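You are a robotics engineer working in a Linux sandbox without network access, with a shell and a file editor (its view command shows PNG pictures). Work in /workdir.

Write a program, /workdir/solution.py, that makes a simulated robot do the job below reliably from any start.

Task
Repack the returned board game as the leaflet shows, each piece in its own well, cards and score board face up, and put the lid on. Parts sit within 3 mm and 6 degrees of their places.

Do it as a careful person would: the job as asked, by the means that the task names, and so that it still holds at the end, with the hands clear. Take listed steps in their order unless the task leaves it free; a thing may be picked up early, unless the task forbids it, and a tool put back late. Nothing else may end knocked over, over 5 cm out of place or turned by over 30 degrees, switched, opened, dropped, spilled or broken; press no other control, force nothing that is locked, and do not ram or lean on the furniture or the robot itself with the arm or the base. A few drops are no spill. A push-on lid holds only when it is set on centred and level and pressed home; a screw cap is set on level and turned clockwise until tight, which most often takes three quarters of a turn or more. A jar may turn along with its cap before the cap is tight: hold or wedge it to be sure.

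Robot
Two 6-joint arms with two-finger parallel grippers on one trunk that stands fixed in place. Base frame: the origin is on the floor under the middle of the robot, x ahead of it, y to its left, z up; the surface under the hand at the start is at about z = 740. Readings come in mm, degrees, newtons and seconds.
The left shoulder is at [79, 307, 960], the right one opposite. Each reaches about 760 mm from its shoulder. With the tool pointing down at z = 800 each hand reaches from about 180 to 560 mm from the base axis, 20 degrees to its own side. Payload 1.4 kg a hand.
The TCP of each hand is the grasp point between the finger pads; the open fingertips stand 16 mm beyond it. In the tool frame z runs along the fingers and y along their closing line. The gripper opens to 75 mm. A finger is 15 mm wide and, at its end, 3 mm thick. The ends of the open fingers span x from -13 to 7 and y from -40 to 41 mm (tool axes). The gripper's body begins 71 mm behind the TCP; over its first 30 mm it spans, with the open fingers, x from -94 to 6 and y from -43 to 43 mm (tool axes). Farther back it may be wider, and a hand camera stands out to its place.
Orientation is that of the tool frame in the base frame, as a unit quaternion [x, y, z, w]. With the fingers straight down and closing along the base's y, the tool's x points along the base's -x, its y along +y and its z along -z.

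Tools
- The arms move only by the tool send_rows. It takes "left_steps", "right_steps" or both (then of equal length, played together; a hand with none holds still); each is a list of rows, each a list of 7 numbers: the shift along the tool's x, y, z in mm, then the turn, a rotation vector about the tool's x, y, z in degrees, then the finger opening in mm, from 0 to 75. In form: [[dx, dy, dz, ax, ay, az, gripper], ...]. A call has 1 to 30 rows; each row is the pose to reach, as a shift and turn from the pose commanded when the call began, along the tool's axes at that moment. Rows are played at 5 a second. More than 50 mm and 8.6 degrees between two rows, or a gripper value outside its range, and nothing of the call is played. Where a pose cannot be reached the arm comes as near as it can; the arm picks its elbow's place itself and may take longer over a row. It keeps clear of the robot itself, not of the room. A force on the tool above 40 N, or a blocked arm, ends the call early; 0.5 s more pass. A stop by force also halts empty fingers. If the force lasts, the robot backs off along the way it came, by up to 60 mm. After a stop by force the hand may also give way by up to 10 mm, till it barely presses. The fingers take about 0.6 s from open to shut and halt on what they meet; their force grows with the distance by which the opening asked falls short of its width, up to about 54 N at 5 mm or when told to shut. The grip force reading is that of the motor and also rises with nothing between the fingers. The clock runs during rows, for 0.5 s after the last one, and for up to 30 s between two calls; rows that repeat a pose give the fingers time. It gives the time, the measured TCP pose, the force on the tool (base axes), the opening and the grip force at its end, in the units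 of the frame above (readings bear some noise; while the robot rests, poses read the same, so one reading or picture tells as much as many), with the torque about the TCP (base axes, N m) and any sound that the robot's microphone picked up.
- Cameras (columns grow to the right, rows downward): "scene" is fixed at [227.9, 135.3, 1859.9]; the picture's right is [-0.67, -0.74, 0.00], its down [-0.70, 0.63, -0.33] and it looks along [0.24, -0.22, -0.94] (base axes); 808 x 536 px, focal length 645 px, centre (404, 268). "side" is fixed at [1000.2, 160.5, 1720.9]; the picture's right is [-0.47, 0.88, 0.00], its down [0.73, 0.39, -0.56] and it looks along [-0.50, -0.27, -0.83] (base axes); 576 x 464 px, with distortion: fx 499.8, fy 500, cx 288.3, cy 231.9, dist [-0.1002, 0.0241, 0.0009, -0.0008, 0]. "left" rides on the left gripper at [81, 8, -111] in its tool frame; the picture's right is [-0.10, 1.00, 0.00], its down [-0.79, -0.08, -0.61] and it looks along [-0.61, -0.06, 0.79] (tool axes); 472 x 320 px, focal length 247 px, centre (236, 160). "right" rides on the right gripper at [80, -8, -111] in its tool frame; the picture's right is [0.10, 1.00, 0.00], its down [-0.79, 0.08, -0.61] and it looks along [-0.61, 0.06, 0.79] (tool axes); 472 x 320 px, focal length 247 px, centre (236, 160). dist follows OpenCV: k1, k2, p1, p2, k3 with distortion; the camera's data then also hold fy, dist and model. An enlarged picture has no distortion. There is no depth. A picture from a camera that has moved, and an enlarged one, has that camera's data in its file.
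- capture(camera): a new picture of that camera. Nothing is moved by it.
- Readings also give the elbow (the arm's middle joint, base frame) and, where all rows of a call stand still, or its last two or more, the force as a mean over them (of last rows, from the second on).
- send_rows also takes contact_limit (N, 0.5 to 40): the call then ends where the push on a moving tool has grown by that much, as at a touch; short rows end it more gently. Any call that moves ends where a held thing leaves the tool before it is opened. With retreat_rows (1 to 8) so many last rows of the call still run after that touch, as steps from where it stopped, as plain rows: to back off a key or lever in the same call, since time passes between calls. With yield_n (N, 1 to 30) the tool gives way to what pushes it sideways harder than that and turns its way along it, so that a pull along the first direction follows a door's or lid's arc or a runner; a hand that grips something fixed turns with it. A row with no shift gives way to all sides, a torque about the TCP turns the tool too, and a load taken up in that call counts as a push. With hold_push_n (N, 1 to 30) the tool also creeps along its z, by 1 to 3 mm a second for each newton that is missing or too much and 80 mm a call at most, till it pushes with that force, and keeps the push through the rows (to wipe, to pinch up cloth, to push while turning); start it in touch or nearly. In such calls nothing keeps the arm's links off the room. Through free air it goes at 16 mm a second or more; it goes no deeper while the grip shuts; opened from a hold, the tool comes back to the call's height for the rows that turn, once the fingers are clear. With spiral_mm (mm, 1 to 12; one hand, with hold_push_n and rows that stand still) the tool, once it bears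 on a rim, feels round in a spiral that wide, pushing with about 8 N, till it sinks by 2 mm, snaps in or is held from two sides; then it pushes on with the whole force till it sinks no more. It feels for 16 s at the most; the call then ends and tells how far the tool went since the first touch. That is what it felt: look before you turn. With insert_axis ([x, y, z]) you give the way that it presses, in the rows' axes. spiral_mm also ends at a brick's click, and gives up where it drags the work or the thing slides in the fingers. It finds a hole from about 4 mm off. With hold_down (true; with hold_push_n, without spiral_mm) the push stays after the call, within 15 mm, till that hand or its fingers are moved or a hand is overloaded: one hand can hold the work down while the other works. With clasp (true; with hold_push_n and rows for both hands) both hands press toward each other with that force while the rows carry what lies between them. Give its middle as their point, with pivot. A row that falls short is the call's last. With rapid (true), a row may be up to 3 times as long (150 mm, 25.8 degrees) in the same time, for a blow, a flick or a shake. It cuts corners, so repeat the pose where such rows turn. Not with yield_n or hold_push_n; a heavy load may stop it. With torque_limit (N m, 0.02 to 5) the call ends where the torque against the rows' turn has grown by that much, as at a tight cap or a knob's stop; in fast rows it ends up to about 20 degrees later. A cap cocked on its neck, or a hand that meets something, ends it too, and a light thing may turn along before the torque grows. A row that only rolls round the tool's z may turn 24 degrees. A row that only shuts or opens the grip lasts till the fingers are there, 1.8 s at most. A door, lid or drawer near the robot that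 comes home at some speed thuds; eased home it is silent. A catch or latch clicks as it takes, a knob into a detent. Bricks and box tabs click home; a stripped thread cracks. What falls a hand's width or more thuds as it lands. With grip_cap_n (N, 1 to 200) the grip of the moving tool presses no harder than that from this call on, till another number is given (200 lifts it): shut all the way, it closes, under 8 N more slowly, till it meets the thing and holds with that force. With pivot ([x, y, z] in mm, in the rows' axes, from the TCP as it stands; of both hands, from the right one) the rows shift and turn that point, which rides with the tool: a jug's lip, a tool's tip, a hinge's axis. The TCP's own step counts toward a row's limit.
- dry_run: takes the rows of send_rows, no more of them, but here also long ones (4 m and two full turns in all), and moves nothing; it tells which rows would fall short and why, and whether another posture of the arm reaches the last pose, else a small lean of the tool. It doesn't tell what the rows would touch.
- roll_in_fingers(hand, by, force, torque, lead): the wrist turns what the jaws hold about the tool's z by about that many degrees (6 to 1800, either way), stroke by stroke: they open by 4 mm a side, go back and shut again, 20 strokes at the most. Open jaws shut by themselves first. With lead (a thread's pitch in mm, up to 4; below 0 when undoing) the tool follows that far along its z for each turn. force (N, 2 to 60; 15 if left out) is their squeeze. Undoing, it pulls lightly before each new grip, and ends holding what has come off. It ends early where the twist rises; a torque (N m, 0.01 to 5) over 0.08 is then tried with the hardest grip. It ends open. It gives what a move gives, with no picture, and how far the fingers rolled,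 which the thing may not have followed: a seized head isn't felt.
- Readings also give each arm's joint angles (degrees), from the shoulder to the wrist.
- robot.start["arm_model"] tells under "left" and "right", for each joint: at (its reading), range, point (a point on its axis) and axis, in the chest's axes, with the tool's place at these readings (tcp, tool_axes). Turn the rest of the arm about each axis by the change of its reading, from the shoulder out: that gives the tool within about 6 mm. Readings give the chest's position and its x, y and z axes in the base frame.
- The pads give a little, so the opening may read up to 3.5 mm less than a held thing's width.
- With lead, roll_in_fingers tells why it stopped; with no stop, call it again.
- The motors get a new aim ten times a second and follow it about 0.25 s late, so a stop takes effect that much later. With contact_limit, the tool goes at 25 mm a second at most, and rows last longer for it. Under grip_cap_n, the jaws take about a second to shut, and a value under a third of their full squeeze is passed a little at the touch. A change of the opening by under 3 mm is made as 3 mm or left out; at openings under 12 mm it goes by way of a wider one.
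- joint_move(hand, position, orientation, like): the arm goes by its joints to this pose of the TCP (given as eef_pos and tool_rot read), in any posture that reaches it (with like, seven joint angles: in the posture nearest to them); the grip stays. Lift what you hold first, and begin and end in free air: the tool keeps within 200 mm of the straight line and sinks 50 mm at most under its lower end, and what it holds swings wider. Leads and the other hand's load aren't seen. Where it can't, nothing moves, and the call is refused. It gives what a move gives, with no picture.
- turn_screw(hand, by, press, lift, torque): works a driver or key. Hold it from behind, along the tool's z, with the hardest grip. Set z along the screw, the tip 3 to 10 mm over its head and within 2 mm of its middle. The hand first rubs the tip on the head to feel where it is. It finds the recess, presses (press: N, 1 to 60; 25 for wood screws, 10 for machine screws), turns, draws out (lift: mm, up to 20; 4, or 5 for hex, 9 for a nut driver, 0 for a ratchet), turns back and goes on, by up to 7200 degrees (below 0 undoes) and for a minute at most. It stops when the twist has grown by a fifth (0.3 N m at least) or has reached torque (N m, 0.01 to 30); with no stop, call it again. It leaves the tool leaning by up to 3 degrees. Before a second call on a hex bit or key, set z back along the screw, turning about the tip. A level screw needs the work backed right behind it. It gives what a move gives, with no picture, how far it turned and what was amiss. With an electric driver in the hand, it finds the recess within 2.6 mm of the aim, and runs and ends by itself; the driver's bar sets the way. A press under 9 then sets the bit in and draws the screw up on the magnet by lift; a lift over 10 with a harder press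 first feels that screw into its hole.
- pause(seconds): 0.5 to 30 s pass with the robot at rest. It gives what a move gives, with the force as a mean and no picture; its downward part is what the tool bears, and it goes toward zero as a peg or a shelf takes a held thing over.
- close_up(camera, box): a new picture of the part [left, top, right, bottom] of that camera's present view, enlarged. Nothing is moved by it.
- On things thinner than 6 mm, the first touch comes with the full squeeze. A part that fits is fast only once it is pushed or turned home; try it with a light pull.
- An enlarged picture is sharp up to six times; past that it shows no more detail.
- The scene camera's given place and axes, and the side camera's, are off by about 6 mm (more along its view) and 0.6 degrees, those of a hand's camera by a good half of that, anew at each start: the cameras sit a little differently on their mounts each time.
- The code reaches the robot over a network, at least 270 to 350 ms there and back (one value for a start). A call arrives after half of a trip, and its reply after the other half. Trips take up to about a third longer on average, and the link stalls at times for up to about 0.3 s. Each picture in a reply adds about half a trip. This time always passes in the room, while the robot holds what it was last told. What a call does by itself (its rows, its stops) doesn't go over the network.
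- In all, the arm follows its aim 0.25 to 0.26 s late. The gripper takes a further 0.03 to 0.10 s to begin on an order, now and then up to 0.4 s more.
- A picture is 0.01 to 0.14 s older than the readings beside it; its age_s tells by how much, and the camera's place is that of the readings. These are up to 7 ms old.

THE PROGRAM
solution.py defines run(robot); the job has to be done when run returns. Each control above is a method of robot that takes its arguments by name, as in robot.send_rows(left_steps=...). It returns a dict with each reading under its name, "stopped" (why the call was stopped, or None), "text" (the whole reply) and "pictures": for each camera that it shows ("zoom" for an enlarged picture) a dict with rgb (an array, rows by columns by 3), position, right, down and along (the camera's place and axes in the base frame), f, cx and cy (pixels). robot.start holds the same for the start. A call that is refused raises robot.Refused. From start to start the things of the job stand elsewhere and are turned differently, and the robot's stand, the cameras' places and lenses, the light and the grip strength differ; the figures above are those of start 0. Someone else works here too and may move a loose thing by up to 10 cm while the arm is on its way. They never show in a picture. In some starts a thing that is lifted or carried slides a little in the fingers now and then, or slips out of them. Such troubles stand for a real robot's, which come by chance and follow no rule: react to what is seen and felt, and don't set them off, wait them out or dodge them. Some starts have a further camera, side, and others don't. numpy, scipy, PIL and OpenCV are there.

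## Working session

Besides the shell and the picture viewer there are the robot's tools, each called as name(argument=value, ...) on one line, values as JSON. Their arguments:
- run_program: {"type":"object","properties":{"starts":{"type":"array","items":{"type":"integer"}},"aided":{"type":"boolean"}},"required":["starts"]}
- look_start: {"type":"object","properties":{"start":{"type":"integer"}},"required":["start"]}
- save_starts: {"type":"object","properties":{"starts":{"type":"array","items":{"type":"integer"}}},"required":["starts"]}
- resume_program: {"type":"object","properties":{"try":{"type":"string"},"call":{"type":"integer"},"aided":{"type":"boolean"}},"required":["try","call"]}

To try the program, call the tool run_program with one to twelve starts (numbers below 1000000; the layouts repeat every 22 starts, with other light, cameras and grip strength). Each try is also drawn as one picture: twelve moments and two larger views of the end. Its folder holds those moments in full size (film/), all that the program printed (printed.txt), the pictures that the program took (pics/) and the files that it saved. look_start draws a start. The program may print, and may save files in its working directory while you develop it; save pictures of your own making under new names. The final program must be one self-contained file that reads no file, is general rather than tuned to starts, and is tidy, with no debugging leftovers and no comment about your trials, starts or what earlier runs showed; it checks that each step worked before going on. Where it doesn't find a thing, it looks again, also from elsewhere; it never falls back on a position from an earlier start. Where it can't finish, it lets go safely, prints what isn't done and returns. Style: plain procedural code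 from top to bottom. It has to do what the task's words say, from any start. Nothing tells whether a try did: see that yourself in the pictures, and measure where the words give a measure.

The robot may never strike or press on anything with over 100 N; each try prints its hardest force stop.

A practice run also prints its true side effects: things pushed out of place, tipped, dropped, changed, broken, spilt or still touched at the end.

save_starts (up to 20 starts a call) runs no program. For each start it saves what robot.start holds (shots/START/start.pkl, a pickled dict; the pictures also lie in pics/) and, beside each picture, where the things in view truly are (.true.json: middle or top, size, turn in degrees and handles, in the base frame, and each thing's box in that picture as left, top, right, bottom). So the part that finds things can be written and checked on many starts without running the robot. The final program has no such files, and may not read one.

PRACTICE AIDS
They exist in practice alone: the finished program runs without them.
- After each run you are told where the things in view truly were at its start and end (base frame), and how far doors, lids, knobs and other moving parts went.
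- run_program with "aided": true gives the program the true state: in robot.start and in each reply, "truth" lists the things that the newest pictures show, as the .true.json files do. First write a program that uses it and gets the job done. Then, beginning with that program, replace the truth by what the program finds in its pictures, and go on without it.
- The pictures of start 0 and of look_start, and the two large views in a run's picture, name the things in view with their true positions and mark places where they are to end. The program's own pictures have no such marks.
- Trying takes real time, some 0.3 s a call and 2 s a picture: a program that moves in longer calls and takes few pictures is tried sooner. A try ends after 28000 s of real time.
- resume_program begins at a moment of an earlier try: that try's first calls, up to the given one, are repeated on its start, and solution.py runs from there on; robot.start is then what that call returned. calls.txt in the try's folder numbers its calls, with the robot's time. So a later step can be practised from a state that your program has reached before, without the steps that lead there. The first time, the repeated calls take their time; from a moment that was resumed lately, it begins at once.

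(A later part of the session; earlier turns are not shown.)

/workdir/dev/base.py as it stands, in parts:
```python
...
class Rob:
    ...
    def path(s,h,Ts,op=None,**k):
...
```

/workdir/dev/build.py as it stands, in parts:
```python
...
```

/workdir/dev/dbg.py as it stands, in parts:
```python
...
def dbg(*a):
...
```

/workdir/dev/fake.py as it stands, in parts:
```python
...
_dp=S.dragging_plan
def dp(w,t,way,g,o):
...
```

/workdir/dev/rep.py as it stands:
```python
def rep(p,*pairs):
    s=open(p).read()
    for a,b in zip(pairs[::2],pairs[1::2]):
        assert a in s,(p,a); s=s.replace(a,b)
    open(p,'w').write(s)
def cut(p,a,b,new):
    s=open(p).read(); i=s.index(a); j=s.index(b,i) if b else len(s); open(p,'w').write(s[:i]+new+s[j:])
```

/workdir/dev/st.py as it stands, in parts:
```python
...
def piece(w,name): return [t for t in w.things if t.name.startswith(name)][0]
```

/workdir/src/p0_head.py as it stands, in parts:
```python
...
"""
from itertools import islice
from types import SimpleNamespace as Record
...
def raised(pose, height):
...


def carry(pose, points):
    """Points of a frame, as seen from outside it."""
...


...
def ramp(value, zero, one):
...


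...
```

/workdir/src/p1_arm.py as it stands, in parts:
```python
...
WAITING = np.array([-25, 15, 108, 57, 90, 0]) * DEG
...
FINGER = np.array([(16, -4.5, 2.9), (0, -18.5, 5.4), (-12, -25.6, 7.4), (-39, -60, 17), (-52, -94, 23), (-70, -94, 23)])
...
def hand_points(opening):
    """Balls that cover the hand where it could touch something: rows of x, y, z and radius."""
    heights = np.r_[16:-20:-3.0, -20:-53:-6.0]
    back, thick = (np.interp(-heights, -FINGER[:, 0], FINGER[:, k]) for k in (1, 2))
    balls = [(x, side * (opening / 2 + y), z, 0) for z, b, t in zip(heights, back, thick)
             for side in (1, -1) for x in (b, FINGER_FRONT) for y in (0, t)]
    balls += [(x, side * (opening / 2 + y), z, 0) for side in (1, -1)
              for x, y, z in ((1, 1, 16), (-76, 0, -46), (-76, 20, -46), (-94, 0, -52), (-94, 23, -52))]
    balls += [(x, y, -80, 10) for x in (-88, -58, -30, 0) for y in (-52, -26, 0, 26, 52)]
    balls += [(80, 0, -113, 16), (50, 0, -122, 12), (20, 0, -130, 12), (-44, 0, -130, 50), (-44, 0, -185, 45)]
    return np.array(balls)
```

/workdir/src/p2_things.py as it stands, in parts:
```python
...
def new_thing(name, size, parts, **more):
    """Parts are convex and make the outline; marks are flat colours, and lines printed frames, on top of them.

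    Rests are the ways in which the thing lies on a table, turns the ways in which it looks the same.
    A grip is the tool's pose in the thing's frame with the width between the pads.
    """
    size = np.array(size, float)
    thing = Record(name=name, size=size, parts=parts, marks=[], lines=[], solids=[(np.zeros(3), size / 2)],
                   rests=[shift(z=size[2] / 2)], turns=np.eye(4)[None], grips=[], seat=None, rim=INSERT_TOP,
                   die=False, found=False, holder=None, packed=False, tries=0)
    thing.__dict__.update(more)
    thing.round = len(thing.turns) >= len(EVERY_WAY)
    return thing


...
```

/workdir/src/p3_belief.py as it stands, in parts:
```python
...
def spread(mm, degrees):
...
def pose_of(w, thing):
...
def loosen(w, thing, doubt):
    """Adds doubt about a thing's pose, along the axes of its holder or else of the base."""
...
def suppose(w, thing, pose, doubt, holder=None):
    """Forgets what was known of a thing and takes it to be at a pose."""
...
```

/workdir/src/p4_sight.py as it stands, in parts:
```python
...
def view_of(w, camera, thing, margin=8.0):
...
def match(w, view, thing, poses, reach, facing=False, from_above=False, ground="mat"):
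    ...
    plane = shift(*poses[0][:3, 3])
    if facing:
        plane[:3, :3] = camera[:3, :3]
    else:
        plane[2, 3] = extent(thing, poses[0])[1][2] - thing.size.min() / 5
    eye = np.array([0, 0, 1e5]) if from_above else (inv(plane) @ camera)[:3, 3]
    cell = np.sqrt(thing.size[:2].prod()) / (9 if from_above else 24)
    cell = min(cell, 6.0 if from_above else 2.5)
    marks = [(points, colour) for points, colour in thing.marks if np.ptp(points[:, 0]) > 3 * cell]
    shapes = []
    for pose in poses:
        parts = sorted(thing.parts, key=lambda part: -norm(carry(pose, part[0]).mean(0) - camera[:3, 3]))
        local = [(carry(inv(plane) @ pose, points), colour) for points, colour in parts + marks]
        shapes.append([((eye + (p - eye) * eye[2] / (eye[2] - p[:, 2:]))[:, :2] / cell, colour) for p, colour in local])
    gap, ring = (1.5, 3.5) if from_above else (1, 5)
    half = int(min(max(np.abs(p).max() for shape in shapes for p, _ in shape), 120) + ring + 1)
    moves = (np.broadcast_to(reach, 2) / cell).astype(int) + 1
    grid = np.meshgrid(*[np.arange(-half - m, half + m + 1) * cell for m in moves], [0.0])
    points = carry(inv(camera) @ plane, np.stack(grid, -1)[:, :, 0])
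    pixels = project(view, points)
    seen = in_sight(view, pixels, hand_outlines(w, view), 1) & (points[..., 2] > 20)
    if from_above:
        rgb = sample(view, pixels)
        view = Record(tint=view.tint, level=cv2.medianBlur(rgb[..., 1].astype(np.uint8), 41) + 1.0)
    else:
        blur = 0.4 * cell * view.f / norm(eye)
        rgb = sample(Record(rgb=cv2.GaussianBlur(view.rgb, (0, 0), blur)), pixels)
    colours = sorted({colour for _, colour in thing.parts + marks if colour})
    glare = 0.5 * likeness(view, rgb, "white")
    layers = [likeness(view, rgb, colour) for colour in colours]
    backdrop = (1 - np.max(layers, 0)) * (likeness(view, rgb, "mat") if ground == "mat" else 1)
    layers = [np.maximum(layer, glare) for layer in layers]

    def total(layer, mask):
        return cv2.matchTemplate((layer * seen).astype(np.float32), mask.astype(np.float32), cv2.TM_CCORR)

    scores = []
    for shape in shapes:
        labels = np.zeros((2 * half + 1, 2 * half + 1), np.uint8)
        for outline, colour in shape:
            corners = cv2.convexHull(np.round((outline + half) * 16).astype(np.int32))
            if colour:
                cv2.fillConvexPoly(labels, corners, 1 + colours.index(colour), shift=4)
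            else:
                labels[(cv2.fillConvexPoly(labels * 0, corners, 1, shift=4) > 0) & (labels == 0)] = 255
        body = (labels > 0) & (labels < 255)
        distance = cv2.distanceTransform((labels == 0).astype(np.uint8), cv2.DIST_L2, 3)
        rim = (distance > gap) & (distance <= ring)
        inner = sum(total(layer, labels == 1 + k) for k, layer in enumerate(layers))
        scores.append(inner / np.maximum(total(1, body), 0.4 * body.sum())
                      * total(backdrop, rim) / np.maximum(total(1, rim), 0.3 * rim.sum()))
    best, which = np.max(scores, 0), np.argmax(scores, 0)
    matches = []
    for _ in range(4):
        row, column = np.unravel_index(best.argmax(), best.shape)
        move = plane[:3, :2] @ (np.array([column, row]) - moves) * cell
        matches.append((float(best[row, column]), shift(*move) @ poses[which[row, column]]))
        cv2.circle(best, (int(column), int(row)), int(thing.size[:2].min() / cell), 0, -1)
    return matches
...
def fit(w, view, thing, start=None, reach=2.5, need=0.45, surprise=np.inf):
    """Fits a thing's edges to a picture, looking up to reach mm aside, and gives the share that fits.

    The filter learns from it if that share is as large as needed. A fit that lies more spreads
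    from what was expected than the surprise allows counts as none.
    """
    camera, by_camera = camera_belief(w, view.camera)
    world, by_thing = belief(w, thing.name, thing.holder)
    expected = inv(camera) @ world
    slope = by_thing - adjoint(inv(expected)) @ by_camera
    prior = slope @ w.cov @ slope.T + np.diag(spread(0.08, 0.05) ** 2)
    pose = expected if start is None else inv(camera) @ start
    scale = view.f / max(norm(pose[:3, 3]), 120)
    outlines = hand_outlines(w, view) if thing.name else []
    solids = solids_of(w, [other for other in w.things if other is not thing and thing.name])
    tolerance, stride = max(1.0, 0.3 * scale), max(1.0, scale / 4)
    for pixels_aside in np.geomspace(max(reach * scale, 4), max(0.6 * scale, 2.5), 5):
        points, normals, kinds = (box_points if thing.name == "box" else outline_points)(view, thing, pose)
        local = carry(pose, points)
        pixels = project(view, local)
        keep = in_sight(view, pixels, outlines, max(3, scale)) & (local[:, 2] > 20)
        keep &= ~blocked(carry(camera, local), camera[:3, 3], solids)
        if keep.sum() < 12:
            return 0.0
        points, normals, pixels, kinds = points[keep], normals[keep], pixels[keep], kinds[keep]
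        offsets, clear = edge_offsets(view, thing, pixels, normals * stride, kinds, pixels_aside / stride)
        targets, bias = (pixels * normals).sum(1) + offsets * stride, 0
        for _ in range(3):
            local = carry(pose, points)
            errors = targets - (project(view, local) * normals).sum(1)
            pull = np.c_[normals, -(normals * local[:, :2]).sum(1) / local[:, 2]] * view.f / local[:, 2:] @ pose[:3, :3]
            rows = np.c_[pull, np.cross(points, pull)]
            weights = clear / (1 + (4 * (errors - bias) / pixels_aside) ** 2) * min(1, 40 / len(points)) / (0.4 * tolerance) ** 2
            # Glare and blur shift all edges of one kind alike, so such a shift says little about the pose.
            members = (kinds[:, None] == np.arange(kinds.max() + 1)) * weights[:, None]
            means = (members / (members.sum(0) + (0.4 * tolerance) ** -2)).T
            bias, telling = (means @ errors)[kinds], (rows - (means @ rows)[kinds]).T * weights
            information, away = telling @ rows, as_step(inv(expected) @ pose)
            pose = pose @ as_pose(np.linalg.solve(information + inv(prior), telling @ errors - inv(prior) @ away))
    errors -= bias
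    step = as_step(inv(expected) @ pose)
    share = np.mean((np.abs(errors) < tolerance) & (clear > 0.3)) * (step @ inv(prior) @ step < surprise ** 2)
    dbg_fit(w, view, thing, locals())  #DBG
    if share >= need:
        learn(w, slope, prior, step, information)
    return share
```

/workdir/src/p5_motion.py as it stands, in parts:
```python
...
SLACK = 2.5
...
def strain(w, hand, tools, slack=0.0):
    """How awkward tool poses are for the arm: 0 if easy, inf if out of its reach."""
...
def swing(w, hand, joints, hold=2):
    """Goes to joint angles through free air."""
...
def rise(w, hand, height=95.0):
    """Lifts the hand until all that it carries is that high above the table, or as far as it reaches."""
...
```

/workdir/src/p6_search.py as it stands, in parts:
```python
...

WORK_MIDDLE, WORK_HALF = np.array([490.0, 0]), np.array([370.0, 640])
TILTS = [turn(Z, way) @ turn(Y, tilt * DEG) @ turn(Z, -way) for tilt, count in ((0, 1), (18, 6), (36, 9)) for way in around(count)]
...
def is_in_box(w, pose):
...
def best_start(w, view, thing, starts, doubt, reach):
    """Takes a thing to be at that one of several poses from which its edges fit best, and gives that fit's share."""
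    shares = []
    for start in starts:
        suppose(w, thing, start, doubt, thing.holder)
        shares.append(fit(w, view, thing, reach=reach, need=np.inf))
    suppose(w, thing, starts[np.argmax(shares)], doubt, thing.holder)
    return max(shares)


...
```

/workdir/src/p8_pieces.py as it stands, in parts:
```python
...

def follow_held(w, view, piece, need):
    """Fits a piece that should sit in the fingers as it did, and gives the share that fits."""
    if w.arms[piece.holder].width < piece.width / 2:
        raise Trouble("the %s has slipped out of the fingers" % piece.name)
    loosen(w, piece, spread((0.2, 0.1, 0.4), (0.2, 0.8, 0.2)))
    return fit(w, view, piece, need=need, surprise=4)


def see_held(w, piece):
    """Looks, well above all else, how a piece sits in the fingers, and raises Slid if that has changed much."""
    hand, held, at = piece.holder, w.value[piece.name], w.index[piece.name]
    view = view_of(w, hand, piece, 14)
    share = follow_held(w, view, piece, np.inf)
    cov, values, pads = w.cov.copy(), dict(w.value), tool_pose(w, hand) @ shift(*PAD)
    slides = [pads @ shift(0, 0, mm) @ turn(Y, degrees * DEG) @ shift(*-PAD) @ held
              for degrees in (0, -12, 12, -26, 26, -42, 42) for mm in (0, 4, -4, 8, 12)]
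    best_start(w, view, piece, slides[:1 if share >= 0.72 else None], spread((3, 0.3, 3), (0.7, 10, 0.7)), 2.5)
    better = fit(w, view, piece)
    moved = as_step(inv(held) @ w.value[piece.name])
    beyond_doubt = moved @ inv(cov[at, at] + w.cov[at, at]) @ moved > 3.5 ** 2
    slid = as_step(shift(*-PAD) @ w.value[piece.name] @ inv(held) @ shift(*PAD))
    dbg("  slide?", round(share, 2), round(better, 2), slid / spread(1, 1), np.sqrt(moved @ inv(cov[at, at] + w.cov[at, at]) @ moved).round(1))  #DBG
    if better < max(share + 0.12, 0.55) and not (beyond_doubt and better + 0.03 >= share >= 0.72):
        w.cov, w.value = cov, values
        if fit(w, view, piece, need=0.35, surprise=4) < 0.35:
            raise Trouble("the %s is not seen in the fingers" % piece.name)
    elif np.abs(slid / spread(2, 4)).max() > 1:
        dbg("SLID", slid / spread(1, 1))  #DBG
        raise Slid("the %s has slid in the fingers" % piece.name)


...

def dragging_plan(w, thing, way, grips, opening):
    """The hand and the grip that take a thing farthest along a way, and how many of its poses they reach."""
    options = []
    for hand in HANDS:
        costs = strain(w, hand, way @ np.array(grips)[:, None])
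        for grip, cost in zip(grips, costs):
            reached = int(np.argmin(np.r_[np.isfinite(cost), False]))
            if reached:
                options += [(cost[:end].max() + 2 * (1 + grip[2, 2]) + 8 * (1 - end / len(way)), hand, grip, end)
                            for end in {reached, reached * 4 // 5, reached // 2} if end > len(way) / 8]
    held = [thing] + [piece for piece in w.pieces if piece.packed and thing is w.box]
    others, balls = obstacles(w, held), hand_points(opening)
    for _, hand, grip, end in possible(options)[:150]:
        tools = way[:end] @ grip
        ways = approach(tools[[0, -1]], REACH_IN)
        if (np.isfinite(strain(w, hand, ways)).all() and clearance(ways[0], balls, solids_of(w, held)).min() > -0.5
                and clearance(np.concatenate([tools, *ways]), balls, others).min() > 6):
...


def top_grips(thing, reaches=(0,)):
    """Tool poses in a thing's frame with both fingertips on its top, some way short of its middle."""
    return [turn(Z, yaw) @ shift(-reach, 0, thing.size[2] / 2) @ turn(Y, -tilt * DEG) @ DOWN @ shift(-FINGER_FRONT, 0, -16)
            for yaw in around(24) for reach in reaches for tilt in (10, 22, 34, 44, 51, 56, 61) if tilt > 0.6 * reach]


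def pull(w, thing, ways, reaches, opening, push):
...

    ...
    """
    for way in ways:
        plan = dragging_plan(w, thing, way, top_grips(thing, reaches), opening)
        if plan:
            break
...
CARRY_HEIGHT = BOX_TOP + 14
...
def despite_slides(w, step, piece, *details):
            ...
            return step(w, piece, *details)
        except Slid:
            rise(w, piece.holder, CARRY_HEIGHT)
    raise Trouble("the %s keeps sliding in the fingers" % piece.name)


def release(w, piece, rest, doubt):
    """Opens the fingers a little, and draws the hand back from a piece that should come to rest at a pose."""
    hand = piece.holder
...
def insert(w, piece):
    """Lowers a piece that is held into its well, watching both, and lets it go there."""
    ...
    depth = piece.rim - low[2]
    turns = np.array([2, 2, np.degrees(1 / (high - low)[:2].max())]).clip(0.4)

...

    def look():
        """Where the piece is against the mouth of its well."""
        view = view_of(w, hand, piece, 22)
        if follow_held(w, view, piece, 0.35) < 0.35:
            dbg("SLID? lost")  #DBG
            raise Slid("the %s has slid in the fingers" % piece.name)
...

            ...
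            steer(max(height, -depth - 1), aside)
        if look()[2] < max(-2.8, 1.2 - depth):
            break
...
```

View /workdir/v/a.png

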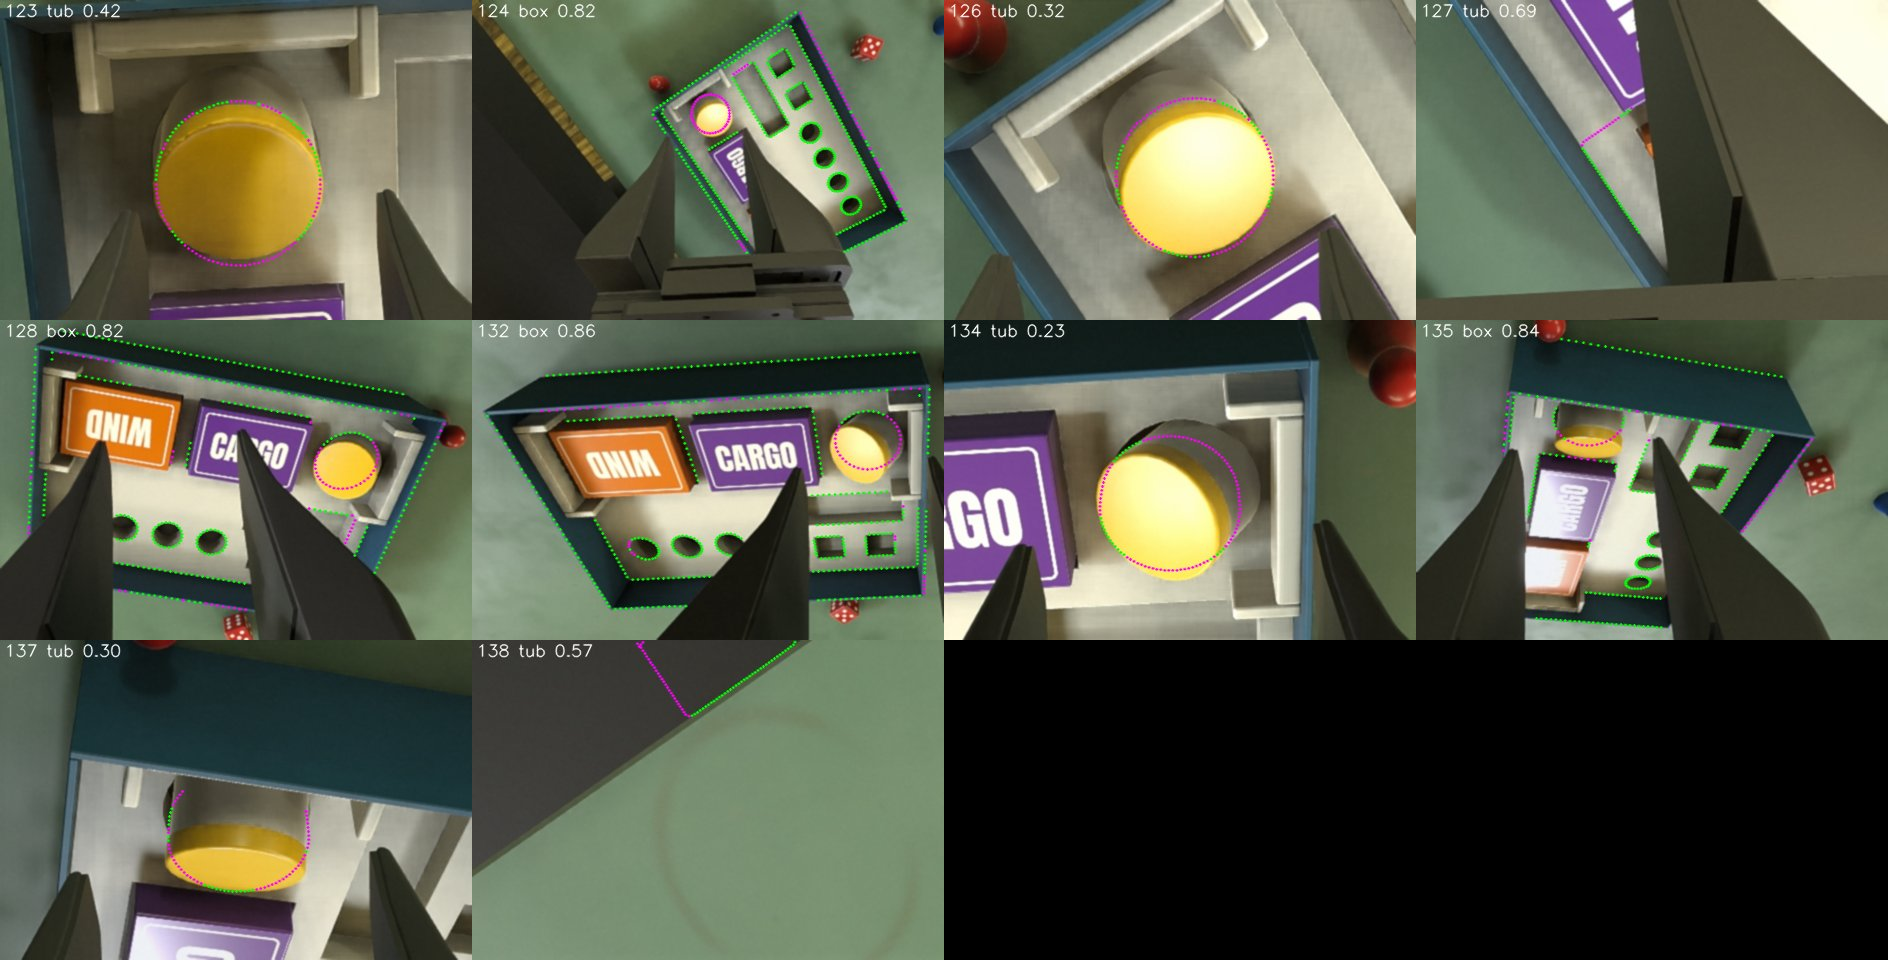

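```bash
cd /workdir; python - <<'E'
import sys; sys.path.insert(0,'dev')
from rep import rep
rep('src/p1_arm.py',"""    back, thick = (np.interp(-heights, -FINGER[:, 0], FINGER[:, k]) for k in (1, 2))
""","""    slices = FINGER[[0, 3, 4]]
    back, thick = (np.interp(-heights, -slices[:, 0], slices[:, k]) for k in (1, 2))
""")
rep('src/p2_things.py',"die=False, found=False, holder=None, packed=False, tries=0)","die=False, found=False, holder=None, packed=False, tries=0, support=0)")
rep('src/p4_sight.py',"""    marks = [(points, colour) for points, colour in thing.marks if np.ptp(points[:, 0]) > 3 * cell]
    shapes = []
    for pose in poses:
        parts = sorted(thing.parts, key=lambda part: -norm(carry(pose, part[0]).mean(0) - camera[:3, 3]))
""","""    marks = [(points, colour) for points, colour in thing.marks if np.ptp(points[:, 0]) > 3 * cell]
    # The insert is grey, so a grey part tells only against the mat.
    parts = [(points, colour if ground == "mat" or colour != "grey" else None) for points, colour in thing.parts]
    colours = list(dict.fromkeys(colour for _, colour in parts + marks if colour))
    shapes = []
    for pose in poses:
        parts.sort(key=lambda part: -norm(carry(pose, part[0]).mean(0) - camera[:3, 3]))
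""","""    colours = sorted({colour for _, colour in thing.parts + marks if colour})
""","","""            if colour:
                cv2.fillConvexPoly(labels, corners, 1 + colours.index(colour), shift=4)
            else:
""","""            if colour or thing.name == "tub":
                cv2.fillConvexPoly(labels, corners, 1 + colours.index(colour) if colour else 255, shift=4)
            else:
""","""        scores.append(inner / np.maximum(total(1, body), 0.4 * body.sum())
""","""        if thing.name == "tub":
            inner *= ramp((total(layers[0], labels == 1) + 2) / (total(1, labels == 1) + 2), 0, 0.4)
        scores.append(inner / np.maximum(total(1, body), 0.4 * body.sum() + 1)
""","""    share = np.mean((np.abs(errors) < tolerance) & (clear > 0.3)) * (step @ inv(prior) @ step < surprise ** 2)
""","""    thing.support = np.sum((np.abs(errors) < tolerance) & (clear > 0.3)) * (step @ inv(prior) @ step < surprise ** 2)
    share = thing.support / len(points)
""","""        if keep.sum() < 12:
            return 0.0
""","""        if keep.sum() < 12:
            thing.support = 0
            return 0.0
""","""    The filter learns from it if that share is as large as needed. A fit that lies more spreads
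    from what was expected than the surprise allows counts as none.
""","""    The filter learns from it if that share is as large as needed. A fit that lies more spreads from what
    was expected than the surprise allows counts as none. The thing's support is the number of points that fit.
""")
rep('src/p6_search.py',"WORK_MIDDLE, WORK_HALF = np.array([490.0, 0]), np.array([370.0, 640])","WORK_MIDDLE, WORK_HALF = np.array([505.0, 0]), np.array([350.0, 640])",
'''    """Takes a thing to be at that one of several poses from which its edges fit best, and gives that fit's share."""
    shares = []
    for start in starts:
        suppose(w, thing, start, doubt, thing.holder)
        shares.append(fit(w, view, thing, reach=reach, need=np.inf))
    suppose(w, thing, starts[np.argmax(shares)], doubt, thing.holder)
    return max(shares)
''','''    """Takes a thing to be at that one of several poses from which most of its edges fit, and gives that fit's share."""
    results = []
    for start in starts:
        suppose(w, thing, start, doubt, thing.holder)
        share = fit(w, view, thing, reach=reach, need=np.inf, surprise=3)
        results.append((thing.support * share ** 0.3, share, start))
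    _, share, start = max(results, key=lambda result: result[0])
    suppose(w, thing, start, doubt, thing.holder)
    return share
''')
rep('src/p8_pieces.py',"""    share = follow_held(w, view, piece, np.inf)
    cov, values, pads""","""    share, support = follow_held(w, view, piece, np.inf), piece.support
    cov, values, pads""","for degrees in (0, -12, 12, -26, 26, -42, 42) for mm in (0, 4, -4, 8, 12)]","for degrees in (0, -12, 12, -26, 26) for mm in (0, 4, -4, 8, 12)]",
"""    if better < max(share + 0.12, 0.55) and not (beyond_doubt and better + 0.03 >= share >= 0.72):
""","""    if better < 0.55 or piece.support < support * (0.97 if beyond_doubt and share >= 0.72 else 1.18):
""","""dbg("  slide?", round(share, 2), round(better, 2),""","""dbg("  slide?", round(share, 2), round(better, 2), support, piece.support,""",
"for tilt in (10, 22, 34, 44, 51, 56, 61) if","for tilt in (10, 22, 34, 44, 51, 55, 58, 61) if",
"def dragging_plan(w, thing, way, grips, opening):","def dragging_plan(w, thing, way, grips, opening, slack=0.0):",
"costs = strain(w, hand, way @ np.array(grips)[:, None])","costs = strain(w, hand, way @ np.array(grips)[:, None], slack)",
"if (np.isfinite(strain(w, hand, ways)).all() and","if (np.isfinite(strain(w, hand, ways, slack)).all() and",
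"""    for way in ways:
        plan = dragging_plan(w, thing, way, top_grips(thing, reaches), opening)
""","""    for slack, way in product((0, SLACK), ways):
        plan = dragging_plan(w, thing, way, top_grips(thing, reaches), opening, slack)
""",
"""        except Slid:
            rise(w, piece.holder, CARRY_HEIGHT)
""","""        except Slid:
            rise(w, piece.holder, CARRY_HEIGHT)
            if piece.name == "tub" and is_in_box(w, raised(pose_of(w, piece), -CARRY_HEIGHT)):
                # Its pale body, which tells how it leans, stands out only against the mat.
                swing(w, piece.holder, WAITING)
                loosen(w, piece, spread((2, 0, 2), (0, 8, 0)))
""",
"""    def look():
        \"\"\"Where the piece is against the mouth of its well.\"\"\"
        view = view_of(w, hand, piece, 22)
        if follow_held(w, view, piece, 0.35) < 0.35:
""","""    def look(touched=False):
        \"\"\"Where the piece is against the mouth of its well.\"\"\"
        view = view_of(w, hand, piece, 22)
        if follow_held(w, view, piece, 0.35) < 0.35 and not (touched and follow_held(w, view, piece, 0.5, 4) >= 0.5):
""","if look()[2] < max(-2.8, 1.2 - depth):","if look(True)[2] < max(-2.8, 1.2 - depth):",
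"def follow_held(w, view, piece, need):","def follow_held(w, view, piece, need, looseness=1):",
"    loosen(w, piece, spread((0.2, 0.1, 0.4), (0.2, 0.8, 0.2)))\n","    loosen(w, piece, spread((0.2, 0.1, 0.4), (0.2, 0.8, 0.2)) * looseness)\n",
"np.degrees(1 / (high - low)[:2].max())]).clip(0.4)","np.degrees(1 / (high - low)[:2].max())]).clip(0.4, 2)")
rep('src/p0_head.py',"from itertools import islice","from itertools import islice, product")
E
grep -n "tub" src/*.py | grep -v "^src/p2"; cat dev/f.sh dev/fake.py
```

```text
src/p4_sight.py:191:            if colour or thing.name == "tub":
src/p4_sight.py:199:        if thing.name == "tub":
src/p8_pieces.py:243:            if piece.name == "tub" and is_in_box(w, raised(pose_of(w, piece), -CARRY_HEIGHT)):
export OMP_NUM_THREADS=1 OPENBLAS_NUM_THREADS=1; cd /workdir
(timeout 550 python dev/fake.py $1 > /tmp/a 2>&1 & timeout 550 python dev/fake.py $2 > /tmp/b 2>&1; wait; cat /tmp/a /tmp/b | sed 's/ [a-z]*:[lr][-+][012]*0 / /g; s/ [a-z]*:[lr][-+][012]*0 / /g;s/ [a-z]*:[lr][-+][012]*0 / /g' | cut -c1-230)
"""planning-only test: things are teleported"""
import sys,pickle,time; sys.path[:0]=['/workdir','/workdir/dev']
from solution import *
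import solution as S, lay
from mont import mont
S._D.save=False
class Fake:
    def __init__(s,st): s.start=st
def world(s,rng=None):
    st=pickle.load(open(f'/workdir/shots/{s%22}/start.pkl','rb')); w=new_world(Fake(st)); L=list(lay.LAY[s%22]); w.leaflet=pickle.load(open('/workdir/dev/leaflets.pkl','rb'))[s%22]
    for t in w.things:
        key={'cards':'pack'}.get(t.name.split()[-1],t.name.split()[-1]); x=[x for x in L if x['name'].endswith(key)][0]; L.remove(x)
        suppose(w,t,on_table(*x['centre'][:2],x['yaw']*DEG)@t.rests[0],flat_spread(1,1))
    return w
log=[]
def tilt(T): return '%+d'%(np.degrees(np.arcsin(-T[2,0])))
def pick_up(w,h,p,g):
    c,P=way_to_thing(w,h,p,pose_of(w,p),g); log.append('%s:%s%s'%(p.name[:3],h[0],tilt(P@g[0]))); p.g=g
def put_down(w,p,P): log.append('>'+'^'*int(round(tipping(p,P,pose_of(w,p))/1.57))); suppose(w,p,P,flat_spread(1,1))
def insert(w,p): p.packed=True; follow_box(w)
S.see_held=S.inspect=lambda *a:0
def drag_box(w,way,h,g): log.append('DRAG%s%d'%(h[0],len(way))); suppose(w,w.box,way[-1],flat_spread(1,1))
def lift_lid_on(w,t): log.append('LID %.1f %s'%(clasp_plan(w,pose_of(w,w.lid))[0],list(t.values()))); w.lid.packed=True
class Pulled(Exception): pass
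_dp=S.dragging_plan
def dp(w,t,way,g,o):
    r=_dp(w,t,way,g,o)
    if r and t is not w.box: suppose(w,t,way[r[2]-1],flat_spread(1,1)); log.append('PULL%s%d %s'%(r[0][0],r[2],way[r[2]-1][:2,3].round())); raise Pulled
    return r
S.pick_up,S.put_down,S.insert,S.drag_box,S.lift_lid_on,S.press_lid,S.dragging_plan=pick_up,put_down,insert,drag_box,lift_lid_on,(lambda w:0),dp
if __name__=='__main__':
  for s in map(int,sys.argv[1:]):
    w=world(s); log.clear(); t0=time.time()
    try:
        for k in range(40):
            try: next_step(w)
            except Pulled: pass
            if w.lid.packed: break
        else: log.append('LOOP')
    except Trouble as e: log.append('TROUBLE '+str(e))
    print(s,'%.0fs'%(time.time()-t0),pose_of(w,w.box)[:2,3].round(),' '.join(log).replace(' >','>')[:420],flush=True)
```

```bash
cd /workdir; python - <<'E'
import sys; sys.path.insert(0,'dev')
from rep import rep
rep('src/p4_sight.py',"""    parts = [(points, colour if ground == "mat" or colour != "grey" else None) for points, colour in thing.parts]
    colours = list(dict.fromkeys(colour for _, colour in parts + marks if colour))
""","""    colours = [colour for colour in dict.fromkeys(colour for _, colour in thing.parts + marks)
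               if colour and (colour != "grey" or ground == "mat")]
""","        parts.sort(key=lambda part:","        parts = sorted(thing.parts, key=lambda part:",
"""            if colour or thing.name == "tub":
                cv2.fillConvexPoly(labels, corners, 1 + colours.index(colour) if colour else 255, shift=4)
""","""            if colour:
                cv2.fillConvexPoly(labels, corners, 1 + colours.index(colour) if colour in colours else 255, shift=4)
""","""        if thing.name == "tub":
""","""        if "grey" in colours:
""")
rep('dev/fake.py',"def dp(w,t,way,g,o):\n    r=_dp(w,t,way,g,o)","def dp(w,t,way,g,o,s=0):\n    r=_dp(w,t,way,g,o,s)")
E
grep -n '"grey"' src/*.py; python dev/build.py; sh dev/f.sh "0 2 4 6 8 10 12 14 16 18 20" "1 3 5 7 9 11 13 15 17 19 21"
```

```text
src/p2_things.py:59:    parts = [(lathe([(18, 5.6), (18, 11.8), (16.8, 13)]), "yellow"), (lathe([(17, -13), (17.8, -12), (17.8, 5.6)]), "grey")]
src/p3_belief.py:43:    w.box.marks = [(block(2 * (BOX_X - WALL), 2 * (BOX_Y - WALL), 0) + (0, 0, INSERT_TOP), "grey")]
src/p4_sight.py:29:    if colour == "grey":
src/p4_sight.py:159:               if colour and (colour != "grey" or ground == "mat")]
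src/p4_sight.py:199:        if "grey" in colours:
src/p6_search.py:109:    paper = (likeness(w.overview, rgb, "grey") > 0.5) & seen
2419 lines
0 28s [310.   0.] fir:l+0> DRAGr46 DRAGl50 ora:r+54> tim:l-45>^ blu:l+32> PULLr50 [ 490. -100.] LID 0.5 [12, 0]
2 21s [310.   0.] gre:l+0> red:l+0> DRAGl50 tim:l+54>^ sco:r+0 PULLr50 [ 490. -100.] LID 0.5 [12, 0]
4 31s [310. -40.] tub:l+0> DRAGr50 tim:l+54>^ fir:r+42> sec:l+49> sco:r+0> PULLr50 [ 490. -100.] LID 0.5 [12, 0]
6 27s [310. -80.] gre:r+0> DRAGr50 pur:l+42> tub:r+42> tim:l-45>^ yel:l+42> sco:r+10> PULLr50 [ 490. -100.] LID 0.5 [12, 0]
8 29s [310.   0.] tim:l+54>^ DRAGr50 pur:l+42> tub:l+32> fir:l+32> red:r+54> PULLr50 [ 490. -100.] LID 0.5 [12, 0]
10 11s [310.   0.] DRAGr50 ora:r+49> tim:l+54>^ sco:r+0 PULLr50 [ 490. -100.] LID 0.5 [12, 0]
12 14s [310. -40.] DRAGl50 tim:l-45>^ sec:l+49> gre:l+32> red:l+32> yel:l+42> PULLr50 [ 490. -100.] LID 0.5 [12, 0]
14 50s [310.   0.] ora:l+0> red:l+0> blu:r+20> sco:r+0> DRAGl44 DRAGl50 tim:l-45>^ gre:l+42> PULLr50 [ 490. -100.] LID 0.5 [12, 0]
16 14s [310.   0.] blu:l+0> DRAGr50 tim:l+54>^ fir:r+49> PULLl50 [664. 188.] sec:l+42> gre:l+42> PULLr50 [ 490. -100.] LID 0.5 [12, 0]
18 20s [310. -80.] DRAGl50 pur:l+32> tim:l+54>^ red:l+42> PULLr50 [ 490. -100.] LID 0.5 [12, 0]
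20 25s [310.   0.] sec:l+0> red:r+0> sco:r-10> DRAGr50 tub:r+54> tim:l+54>^ yel:r+42> PULLr50 [ 490. -100.] LID 0.5 [12, 0]
1 38s [310.   0.] fir:r+0> sec:l+20> yel:l+0> DRAGr50 tub:l+32> tim:l-36>^ sco:r+0 PULLr50 [ 490. -100.] LID 0.5 [12, 0]
3 15s [310.   0.] DRAGr50 PULLl50 [632. 115.] ora:l+42> tim:l-45>^ red:l+32> PULLr50 [ 490. -100.] LID 0.5 [12, 0]
5 17s [310.   0.] sco:r+10> DRAGr50 tub:l+32> tim:l-45>^ gre:l+32> blu:l+42> PULLr50 [ 490. -100.] LID 0.5 [12, 0]
7 30s [310. -40.] sec:r+0> red:l+0> DRAGr50 ora:l+54> tim:r+54>^ sco:r-10 PULLr50 [ 490. -100.] LID 0.5 [12, 0]
9 17s [310.   0.] DRAGr50 tub:l+32> tim:l+54>^ fir:r+42> red:r+49> sco:r+0> PULLr50 [ 490. -100.] LID 0.5 [12, 0]
11 23s [310.  40.] gre:l+0> blu:l+0> DRAGl50 ora:l+32> pur:l+42> tim:l+58>^ sco:r+0 PULLr50 [ 490. -100.] LID 0.5 [12, 0]
13 17s [310.   0.] DRAGr50 PULLl50 [683. 267.] tub:l+42> tim:l-45>^ fir:r+42> sec:r+54> gre:l+32> PULLr50 [ 490. -100.] LID 0.5 [12, 0]
15 13s [310.   0.] DRAGr50 tim:l+54>^ gre:l+32> red:l+58> PULLr50 [ 490. -100.] LID 0.5 [12, 0]
17 21s [310. -80.] tim:r+54>^ DRAGr50 ora:r+42> pur:l+42> blu:l+0 yel:l+42> sco:r+20> PULLr50 [ 490. -100.] LID 0.5 [12, 0]
19 24s [310.   0.] sec:l+0> DRAGr50 ora:l+42> tim:r+54>^ sco:r+10 PULLr50 [ 490. -100.] LID 0.5 [12, 0]
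21 32s [310.   0.] yel:r+0> sco:r-10> DRAGl31 DRAGl50 PULLl50 [655. 372.] ora:l+42> tim:l+54>^ sco:r+0 PULLr50 [ 490. -100.] LID 0.5 [12, 0]
```

```bash
cd /workdir; python - <<'E'
import sys; sys.path.insert(0,'dev')
from rep import rep
rep('src/p4_sight.py',"""    colours = [colour for colour in dict.fromkeys(colour for _, colour in thing.parts + marks)
               if colour and (colour != "grey" or ground == "mat")]
""","""    pale = any(colour == "grey" for _, colour in thing.parts)
    colours = [colour for colour in dict.fromkeys(colour for _, colour in thing.parts + marks)
               if colour and not (pale and colour == "grey" and ground != "mat")]
""","""        if "grey" in colours:
""","""        if pale:
""","# The insert is grey, so a grey part tells only against the mat.","# Much else is grey, so a grey part tells only against the mat, and with the coloured part beside it.")
E
python dev/build.py
```

```text
2420 lines
```

run_program(starts=[5,8,12,14,16,15])

```text
start 5: the program ran to its end; ended at 1117 s after 710 calls; force stops 0; side effects: none; picture: runs/035_start5/film.png
truly, at the start (base frame, mm): blue game box middle [460.0, 24.0, 764.0], turned -174.0 degrees; game pawn middle [640.0, 165.0, 756.0], turned 39.0 degrees; game pawn middle [556.0, 210.0, 756.0], turned -7.0 degrees; game pawn middle [664.0, 309.0, 756.0], turned 54.0 degrees; game pawn middle [402.0, 300.0, 756.0], turned -106.0 degrees; game die middle [461.0, 216.0, 749.0], turned 132.0 degrees; game die middle [474.0, 167.0, 749.0], turned -23.0 degrees; sand timer middle [591.0, 407.0, 775.0], turned 32.0 degrees; token tub middle [625.0, 224.0, 753.0], turned 102.0 degrees; card pack middle [390.0, 184.0, 749.0], turned 48.0 degrees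; card pack middle [533.0, 341.0, 749.0], turned 83.0 degrees; score board middle [352.0, -128.0, 746.0], turned 10.0 degrees; picture lid middle [586.0, -270.0, 756.0], turned -98.0 degrees
truly, at the end (base frame, mm): blue game box middle [320.0, 3.0, 764.0], turned -90.0 degrees; game pawn middle [277.0, 87.0, 761.0], turned 79.0 degrees; game pawn middle [275.0, 58.0, 761.0], turned 37.0 degrees; game pawn middle [276.0, 26.0, 761.0], turned -21.0 degrees; game pawn middle [276.0, -4.0, 761.0], turned 164.0 degrees; game die middle [270.0, -79.0, 762.0], turned 90.0 degrees; game die middle [269.0, -43.0, 762.0], turned 0.0 degrees; sand timer middle [302.0, -59.0, 761.0], turned -180.0 degrees; token tub middle [351.0, -74.0, 759.0], turned -3.0 degrees; card pack middle [350.0, 67.0, 763.0], turned -89.0 degrees; card pack middle [351.0, -11.0, 763.0], turned 90.0 degrees; score board middle [352.0, 2.0, 778.0], turned -89.0 degrees; picture lid middle [320.0, 2.0, 774.0], turned -89.0 degrees
Trouble: the green pawn is not seen in the fingers.
The game is packed and its lid is on.

start 8: the program ran to its end; ended at 704 s after 414 calls; force stops 0; side effects: none; picture: runs/035_start8/film.png
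truly, at the start (base frame, mm): blue game box middle [445.0, -60.0, 764.0], turned 97.0 degrees; game pawn middle [583.0, 184.0, 756.0], turned 167.0 degrees; game pawn middle [692.0, -50.0, 756.0], turned 78.0 degrees; game pawn middle [321.0, 244.0, 756.0], turned 61.0 degrees; game pawn middle [550.0, 344.0, 756.0], turned -32.0 degrees; game die middle [561.0, 35.0, 749.0], turned 148.0 degrees; game die middle [499.0, 180.0, 749.0], turned 27.0 degrees; sand timer middle [288.0, -34.0, 775.0], turned -89.0 degrees; token tub middle [601.0, 96.0, 753.0], turned 121.0 degrees; card pack middle [395.0, 154.0, 749.0], turned 148.0 degrees; card pack middle [659.0, 224.0, 749.0], turned -31.0 degrees; score board middle [337.0, -287.0, 746.0], turned -136.0 degrees; picture lid middle [564.0, -336.0, 756.0], turned -72.0 degrees
truly, at the end (base frame, mm): blue game box middle [325.0, -2.0, 764.0], turned -92.0 degrees; game pawn middle [285.0, 86.0, 761.0], turned -14.0 degrees; game pawn middle [692.0, -50.0, 756.0], turned 78.0 degrees; game pawn middle [321.0, 244.0, 756.0], turned 61.0 degrees; game pawn middle [550.0, 344.0, 756.0], turned -32.0 degrees; game die middle [274.0, -46.0, 762.0], turned 89.0 degrees; game die middle [273.0, -83.0, 762.0], turned -2.0 degrees; sand timer middle [307.0, -64.0, 761.0], turned -1.0 degrees; token tub middle [355.0, -80.0, 759.0], turned 31.0 degrees; card pack middle [359.0, 61.0, 763.0], turned 88.0 degrees; card pack middle [357.0, -17.0, 763.0], turned -91.0 degrees; score board middle [337.0, -287.0, 746.0], turned -136.0 degrees; picture lid middle [564.0, -336.0, 756.0], turned -72.0 degrees
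Trouble: the timer is not where it was.
Trouble: the orange cards is not where it was.
Trouble: no hand can grip the red pawn.
Trouble: no hand can grip the red pawn.
Trouble: no hand can grip the red pawn.
Trouble: no hand can grip the red pawn.
Trouble: no hand can grip the red pawn.
Not done: red pawn, blue pawn, yellow pawn, score board, lid.

start 12: the program ran to its end; ended at 1180 s after 742 calls; force stops 0; side effects: none; picture: runs/035_start12/film.png
truly, at the start (base frame, mm): blue game box middle [384.0, -11.0, 764.0], turned 166.0 degrees; game pawn middle [658.0, 312.0, 756.0], turned -109.0 degrees; game pawn middle [647.0, 402.0, 756.0], turned 10.0 degrees; game pawn middle [334.0, 135.0, 756.0], turned -88.0 degrees; game pawn middle [682.0, 173.0, 756.0], turned -10.0 degrees; game die middle [594.0, -136.0, 749.0], turned -51.0 degrees; game die middle [643.0, -12.0, 749.0], turned 161.0 degrees; sand timer middle [458.0, 416.0, 775.0], turned 70.0 degrees; token tub middle [486.0, 240.0, 753.0], turned 27.0 degrees; card pack middle [568.0, 125.0, 749.0], turned 174.0 degrees; card pack middle [456.0, 333.0, 749.0], turned 114.0 degrees; score board middle [408.0, -259.0, 746.0], turned -114.0 degrees; picture lid middle [586.0, -282.0, 756.0], turned 87.0 degrees
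truly, at the end (base frame, mm): blue game box middle [317.0, -42.0, 764.0], turned 90.0 degrees; game pawn middle [360.0, -127.0, 761.0], turned -95.0 degrees; game pawn middle [360.0, -96.0, 761.0], turned -140.0 degrees; game pawn middle [361.0, -65.0, 761.0], turned 31.0 degrees; game pawn middle [360.0, -33.0, 761.0], turned 32.0 degrees; game die middle [367.0, 39.0, 762.0], turned -90.0 degrees; game die middle [367.0, 5.0, 762.0], turned 0.0 degrees; token tub middle [284.0, 37.0, 759.0], turned 26.0 degrees; card pack middle [286.0, -106.0, 763.0], turned 91.0 degrees; card pack middle [285.0, -28.0, 763.0], turned 90.0 degrees; score board middle [286.0, -41.0, 778.0], turned 90.0 degrees; picture lid middle [318.0, -43.0, 774.0], turned 90.0 degrees
Trouble: the green pawn is not where it was.
The game is packed and its lid is on.

start 14: the program ran to its end; ended at 1413 s after 779 calls; force stops 0; side effects: none; picture: runs/035_start14/film.png
truly, at the start (base frame, mm): blue game box middle [589.0, 152.0, 764.0], turned 100.0 degrees; game pawn middle [673.0, 381.0, 756.0], turned -62.0 degrees; game pawn middle [456.0, 195.0, 756.0], turned 31.0 degrees; game pawn middle [373.0, 149.0, 756.0], turned -9.0 degrees; game pawn middle [582.0, 348.0, 756.0], turned -161.0 degrees; game die middle [446.0, 537.0, 749.0], turned 12.0 degrees; game die middle [398.0, 268.0, 749.0], turned -174.0 degrees; sand timer middle [483.0, 360.0, 775.0], turned -108.0 degrees; token tub middle [464.0, 412.0, 753.0], turned 169.0 degrees; card pack middle [403.0, 79.0, 749.0], turned -110.0 degrees; card pack middle [297.0, 512.0, 749.0], turned 40.0 degrees; score board middle [290.0, -63.0, 746.0], turned -75.0 degrees; picture lid middle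 [562.0, -166.0, 756.0], turned -83.0 degrees
truly, at the end (base frame, mm): blue game box middle [318.0, -2.0, 764.0], turned -89.0 degrees; game pawn middle [274.0, 83.0, 761.0], turned -4.0 degrees; game pawn middle [274.0, 52.0, 761.0], turned -45.0 degrees; game pawn middle [274.0, 20.0, 761.0], turned 36.0 degrees; game pawn middle [275.0, -10.0, 761.0], turned 20.0 degrees; game die middle [270.0, -84.0, 762.0], turned -89.0 degrees; game die middle [269.0, -49.0, 762.0], turned 90.0 degrees; sand timer middle [302.0, -65.0, 761.0], turned 1.0 degrees; token tub middle [351.0, -79.0, 759.0], turned 138.0 degrees; card pack middle [349.0, 61.0, 763.0], turned -89.0 degrees; card pack middle [350.0, -16.0, 763.0], turned -89.0 degrees; score board middle [349.0, 4.0, 782.0], turned -90.0 degrees; picture lid middle [319.0, -1.0, 776.0], turned -89.0 degrees
Trouble: the orange cards is not where it was.
Trouble: the lid is not where it was.
Trouble: not found: lid.
Trouble: not found: lid.
Not done: lid.

start 16: the program ran to its end; ended at 641 s after 380 calls; force stops 0; side effects: none; picture: runs/035_start16/film.png
truly, at the start (base frame, mm): blue game box middle [450.0, -35.0, 764.0], turned -144.0 degrees; game pawn middle [664.0, 83.0, 756.0], turned 70.0 degrees; game pawn middle [414.0, -206.0, 756.0], turned 125.0 degrees; game pawn middle [262.0, 66.0, 756.0], turned -75.0 degrees; game pawn middle [483.0, 129.0, 756.0], turned -15.0 degrees; game die middle [641.0, -65.0, 749.0], turned 82.0 degrees; game die middle [753.0, 172.0, 749.0], turned 48.0 degrees; sand timer middle [640.0, 377.0, 775.0], turned -121.0 degrees; token tub middle [411.0, 186.0, 753.0], turned -132.0 degrees; card pack middle [477.0, 348.0,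 749.0], turned 139.0 degrees; card pack middle [572.0, 203.0, 749.0], turned -31.0 degrees; score board middle [429.0, -398.0, 746.0], turned 92.0 degrees; picture lid middle [575.0, -357.0, 756.0], turned -102.0 degrees
truly, at the end (base frame, mm): blue game box middle [307.0, 0.0, 764.0], turned -90.0 degrees; game pawn middle [404.0, 199.0, 756.0], turned 71.0 degrees; game pawn middle [414.0, -206.0, 756.0], turned 125.0 degrees; game pawn middle [401.0, 280.0, 756.0], turned -74.0 degrees; game pawn middle [483.0, 129.0, 756.0], turned -15.0 degrees; game die middle [257.0, -46.0, 762.0], turned 90.0 degrees; game die middle [753.0, 172.0, 749.0], turned 48.0 degrees; sand timer middle [290.0, -62.0, 761.0], turned -180.0 degrees; token tub middle [338.0, -77.0, 759.0], turned 154.0 degrees; card pack middle [340.0, 64.0, 763.0], turned 90.0 degrees; card pack middle [339.0, -14.0, 763.0], turned -90.0 degrees; score board middle [429.0, -398.0, 746.0], turned 92.0 degrees; picture lid middle [575.0, -357.0, 756.0], turned -102.0 degrees
Trouble: the box is not where it was.
Trouble: a way leads out of reach.
Trouble: no hand can grip the second die.
Trouble: no hand can grip the second die.
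Trouble: no hand can grip the second die.
Trouble: no hand can grip the second die.
Trouble: no hand can grip the second die.
Not done: second die, green pawn, red pawn, blue pawn, yellow pawn, score board, lid.

start 15: the program ran to its end; ended at 1337 s after 807 calls; force stops 0; side effects: none; picture: runs/035_start15/film.png
truly, at the start (base frame, mm): blue game box middle [426.0, 55.0, 764.0], turned 19.0 degrees; game pawn middle [626.0, 378.0, 756.0], turned -77.0 degrees; game pawn middle [688.0, 9.0, 756.0], turned 32.0 degrees; game pawn middle [550.0, 434.0, 756.0], turned -61.0 degrees; game pawn middle [533.0, 495.0, 756.0], turned -56.0 degrees; game die middle [420.0, 500.0, 749.0], turned 169.0 degrees; game die middle [494.0, 234.0, 749.0], turned 2.0 degrees; sand timer middle [577.0, 326.0, 775.0], turned -13.0 degrees; token tub middle [372.0, 233.0, 753.0], turned -123.0 degrees; card pack middle [569.0, 212.0, 749.0], turned -85.0 degrees; card pack middle [489.0, 363.0, 749.0], turned 55.0 degrees; score board middle [436.0, -228.0, 746.0], turned -95.0 degrees; picture lid middle [600.0, -310.0, 756.0], turned 91.0 degrees
truly, at the end (base frame, mm): blue game box middle [328.0, -12.0, 764.0], turned 90.0 degrees; game pawn middle [372.0, -97.0, 761.0], turned -104.0 degrees; game pawn middle [371.0, -66.0, 761.0], turned 78.0 degrees; game pawn middle [371.0, -34.0, 761.0], turned -133.0 degrees; game pawn middle [372.0, -3.0, 761.0], turned 52.0 degrees; game die middle [377.0, 71.0, 762.0], turned 0.0 degrees; game die middle [377.0, 35.0, 762.0], turned -90.0 degrees; sand timer middle [344.0, 50.0, 761.0], turned 0.0 degrees; card pack middle [296.0, -75.0, 763.0], turned -90.0 degrees; card pack middle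 [295.0, 3.0, 763.0], turned -90.0 degrees; score board middle [296.0, -13.0, 778.0], turned 90.0 degrees; picture lid middle [506.0, -120.0, 756.0], turned 98.0 degrees
Trouble: the first die is not where it was.
Trouble: the second die does not go into its well.
Trouble: the green pawn is not seen in the fingers.
Trouble: the yellow pawn is not where it was.
Trouble: the lid is not where it should be.
Trouble: the lid is not where it should be.
Trouble: the lid is not where it should be.
Not done: lid.
```

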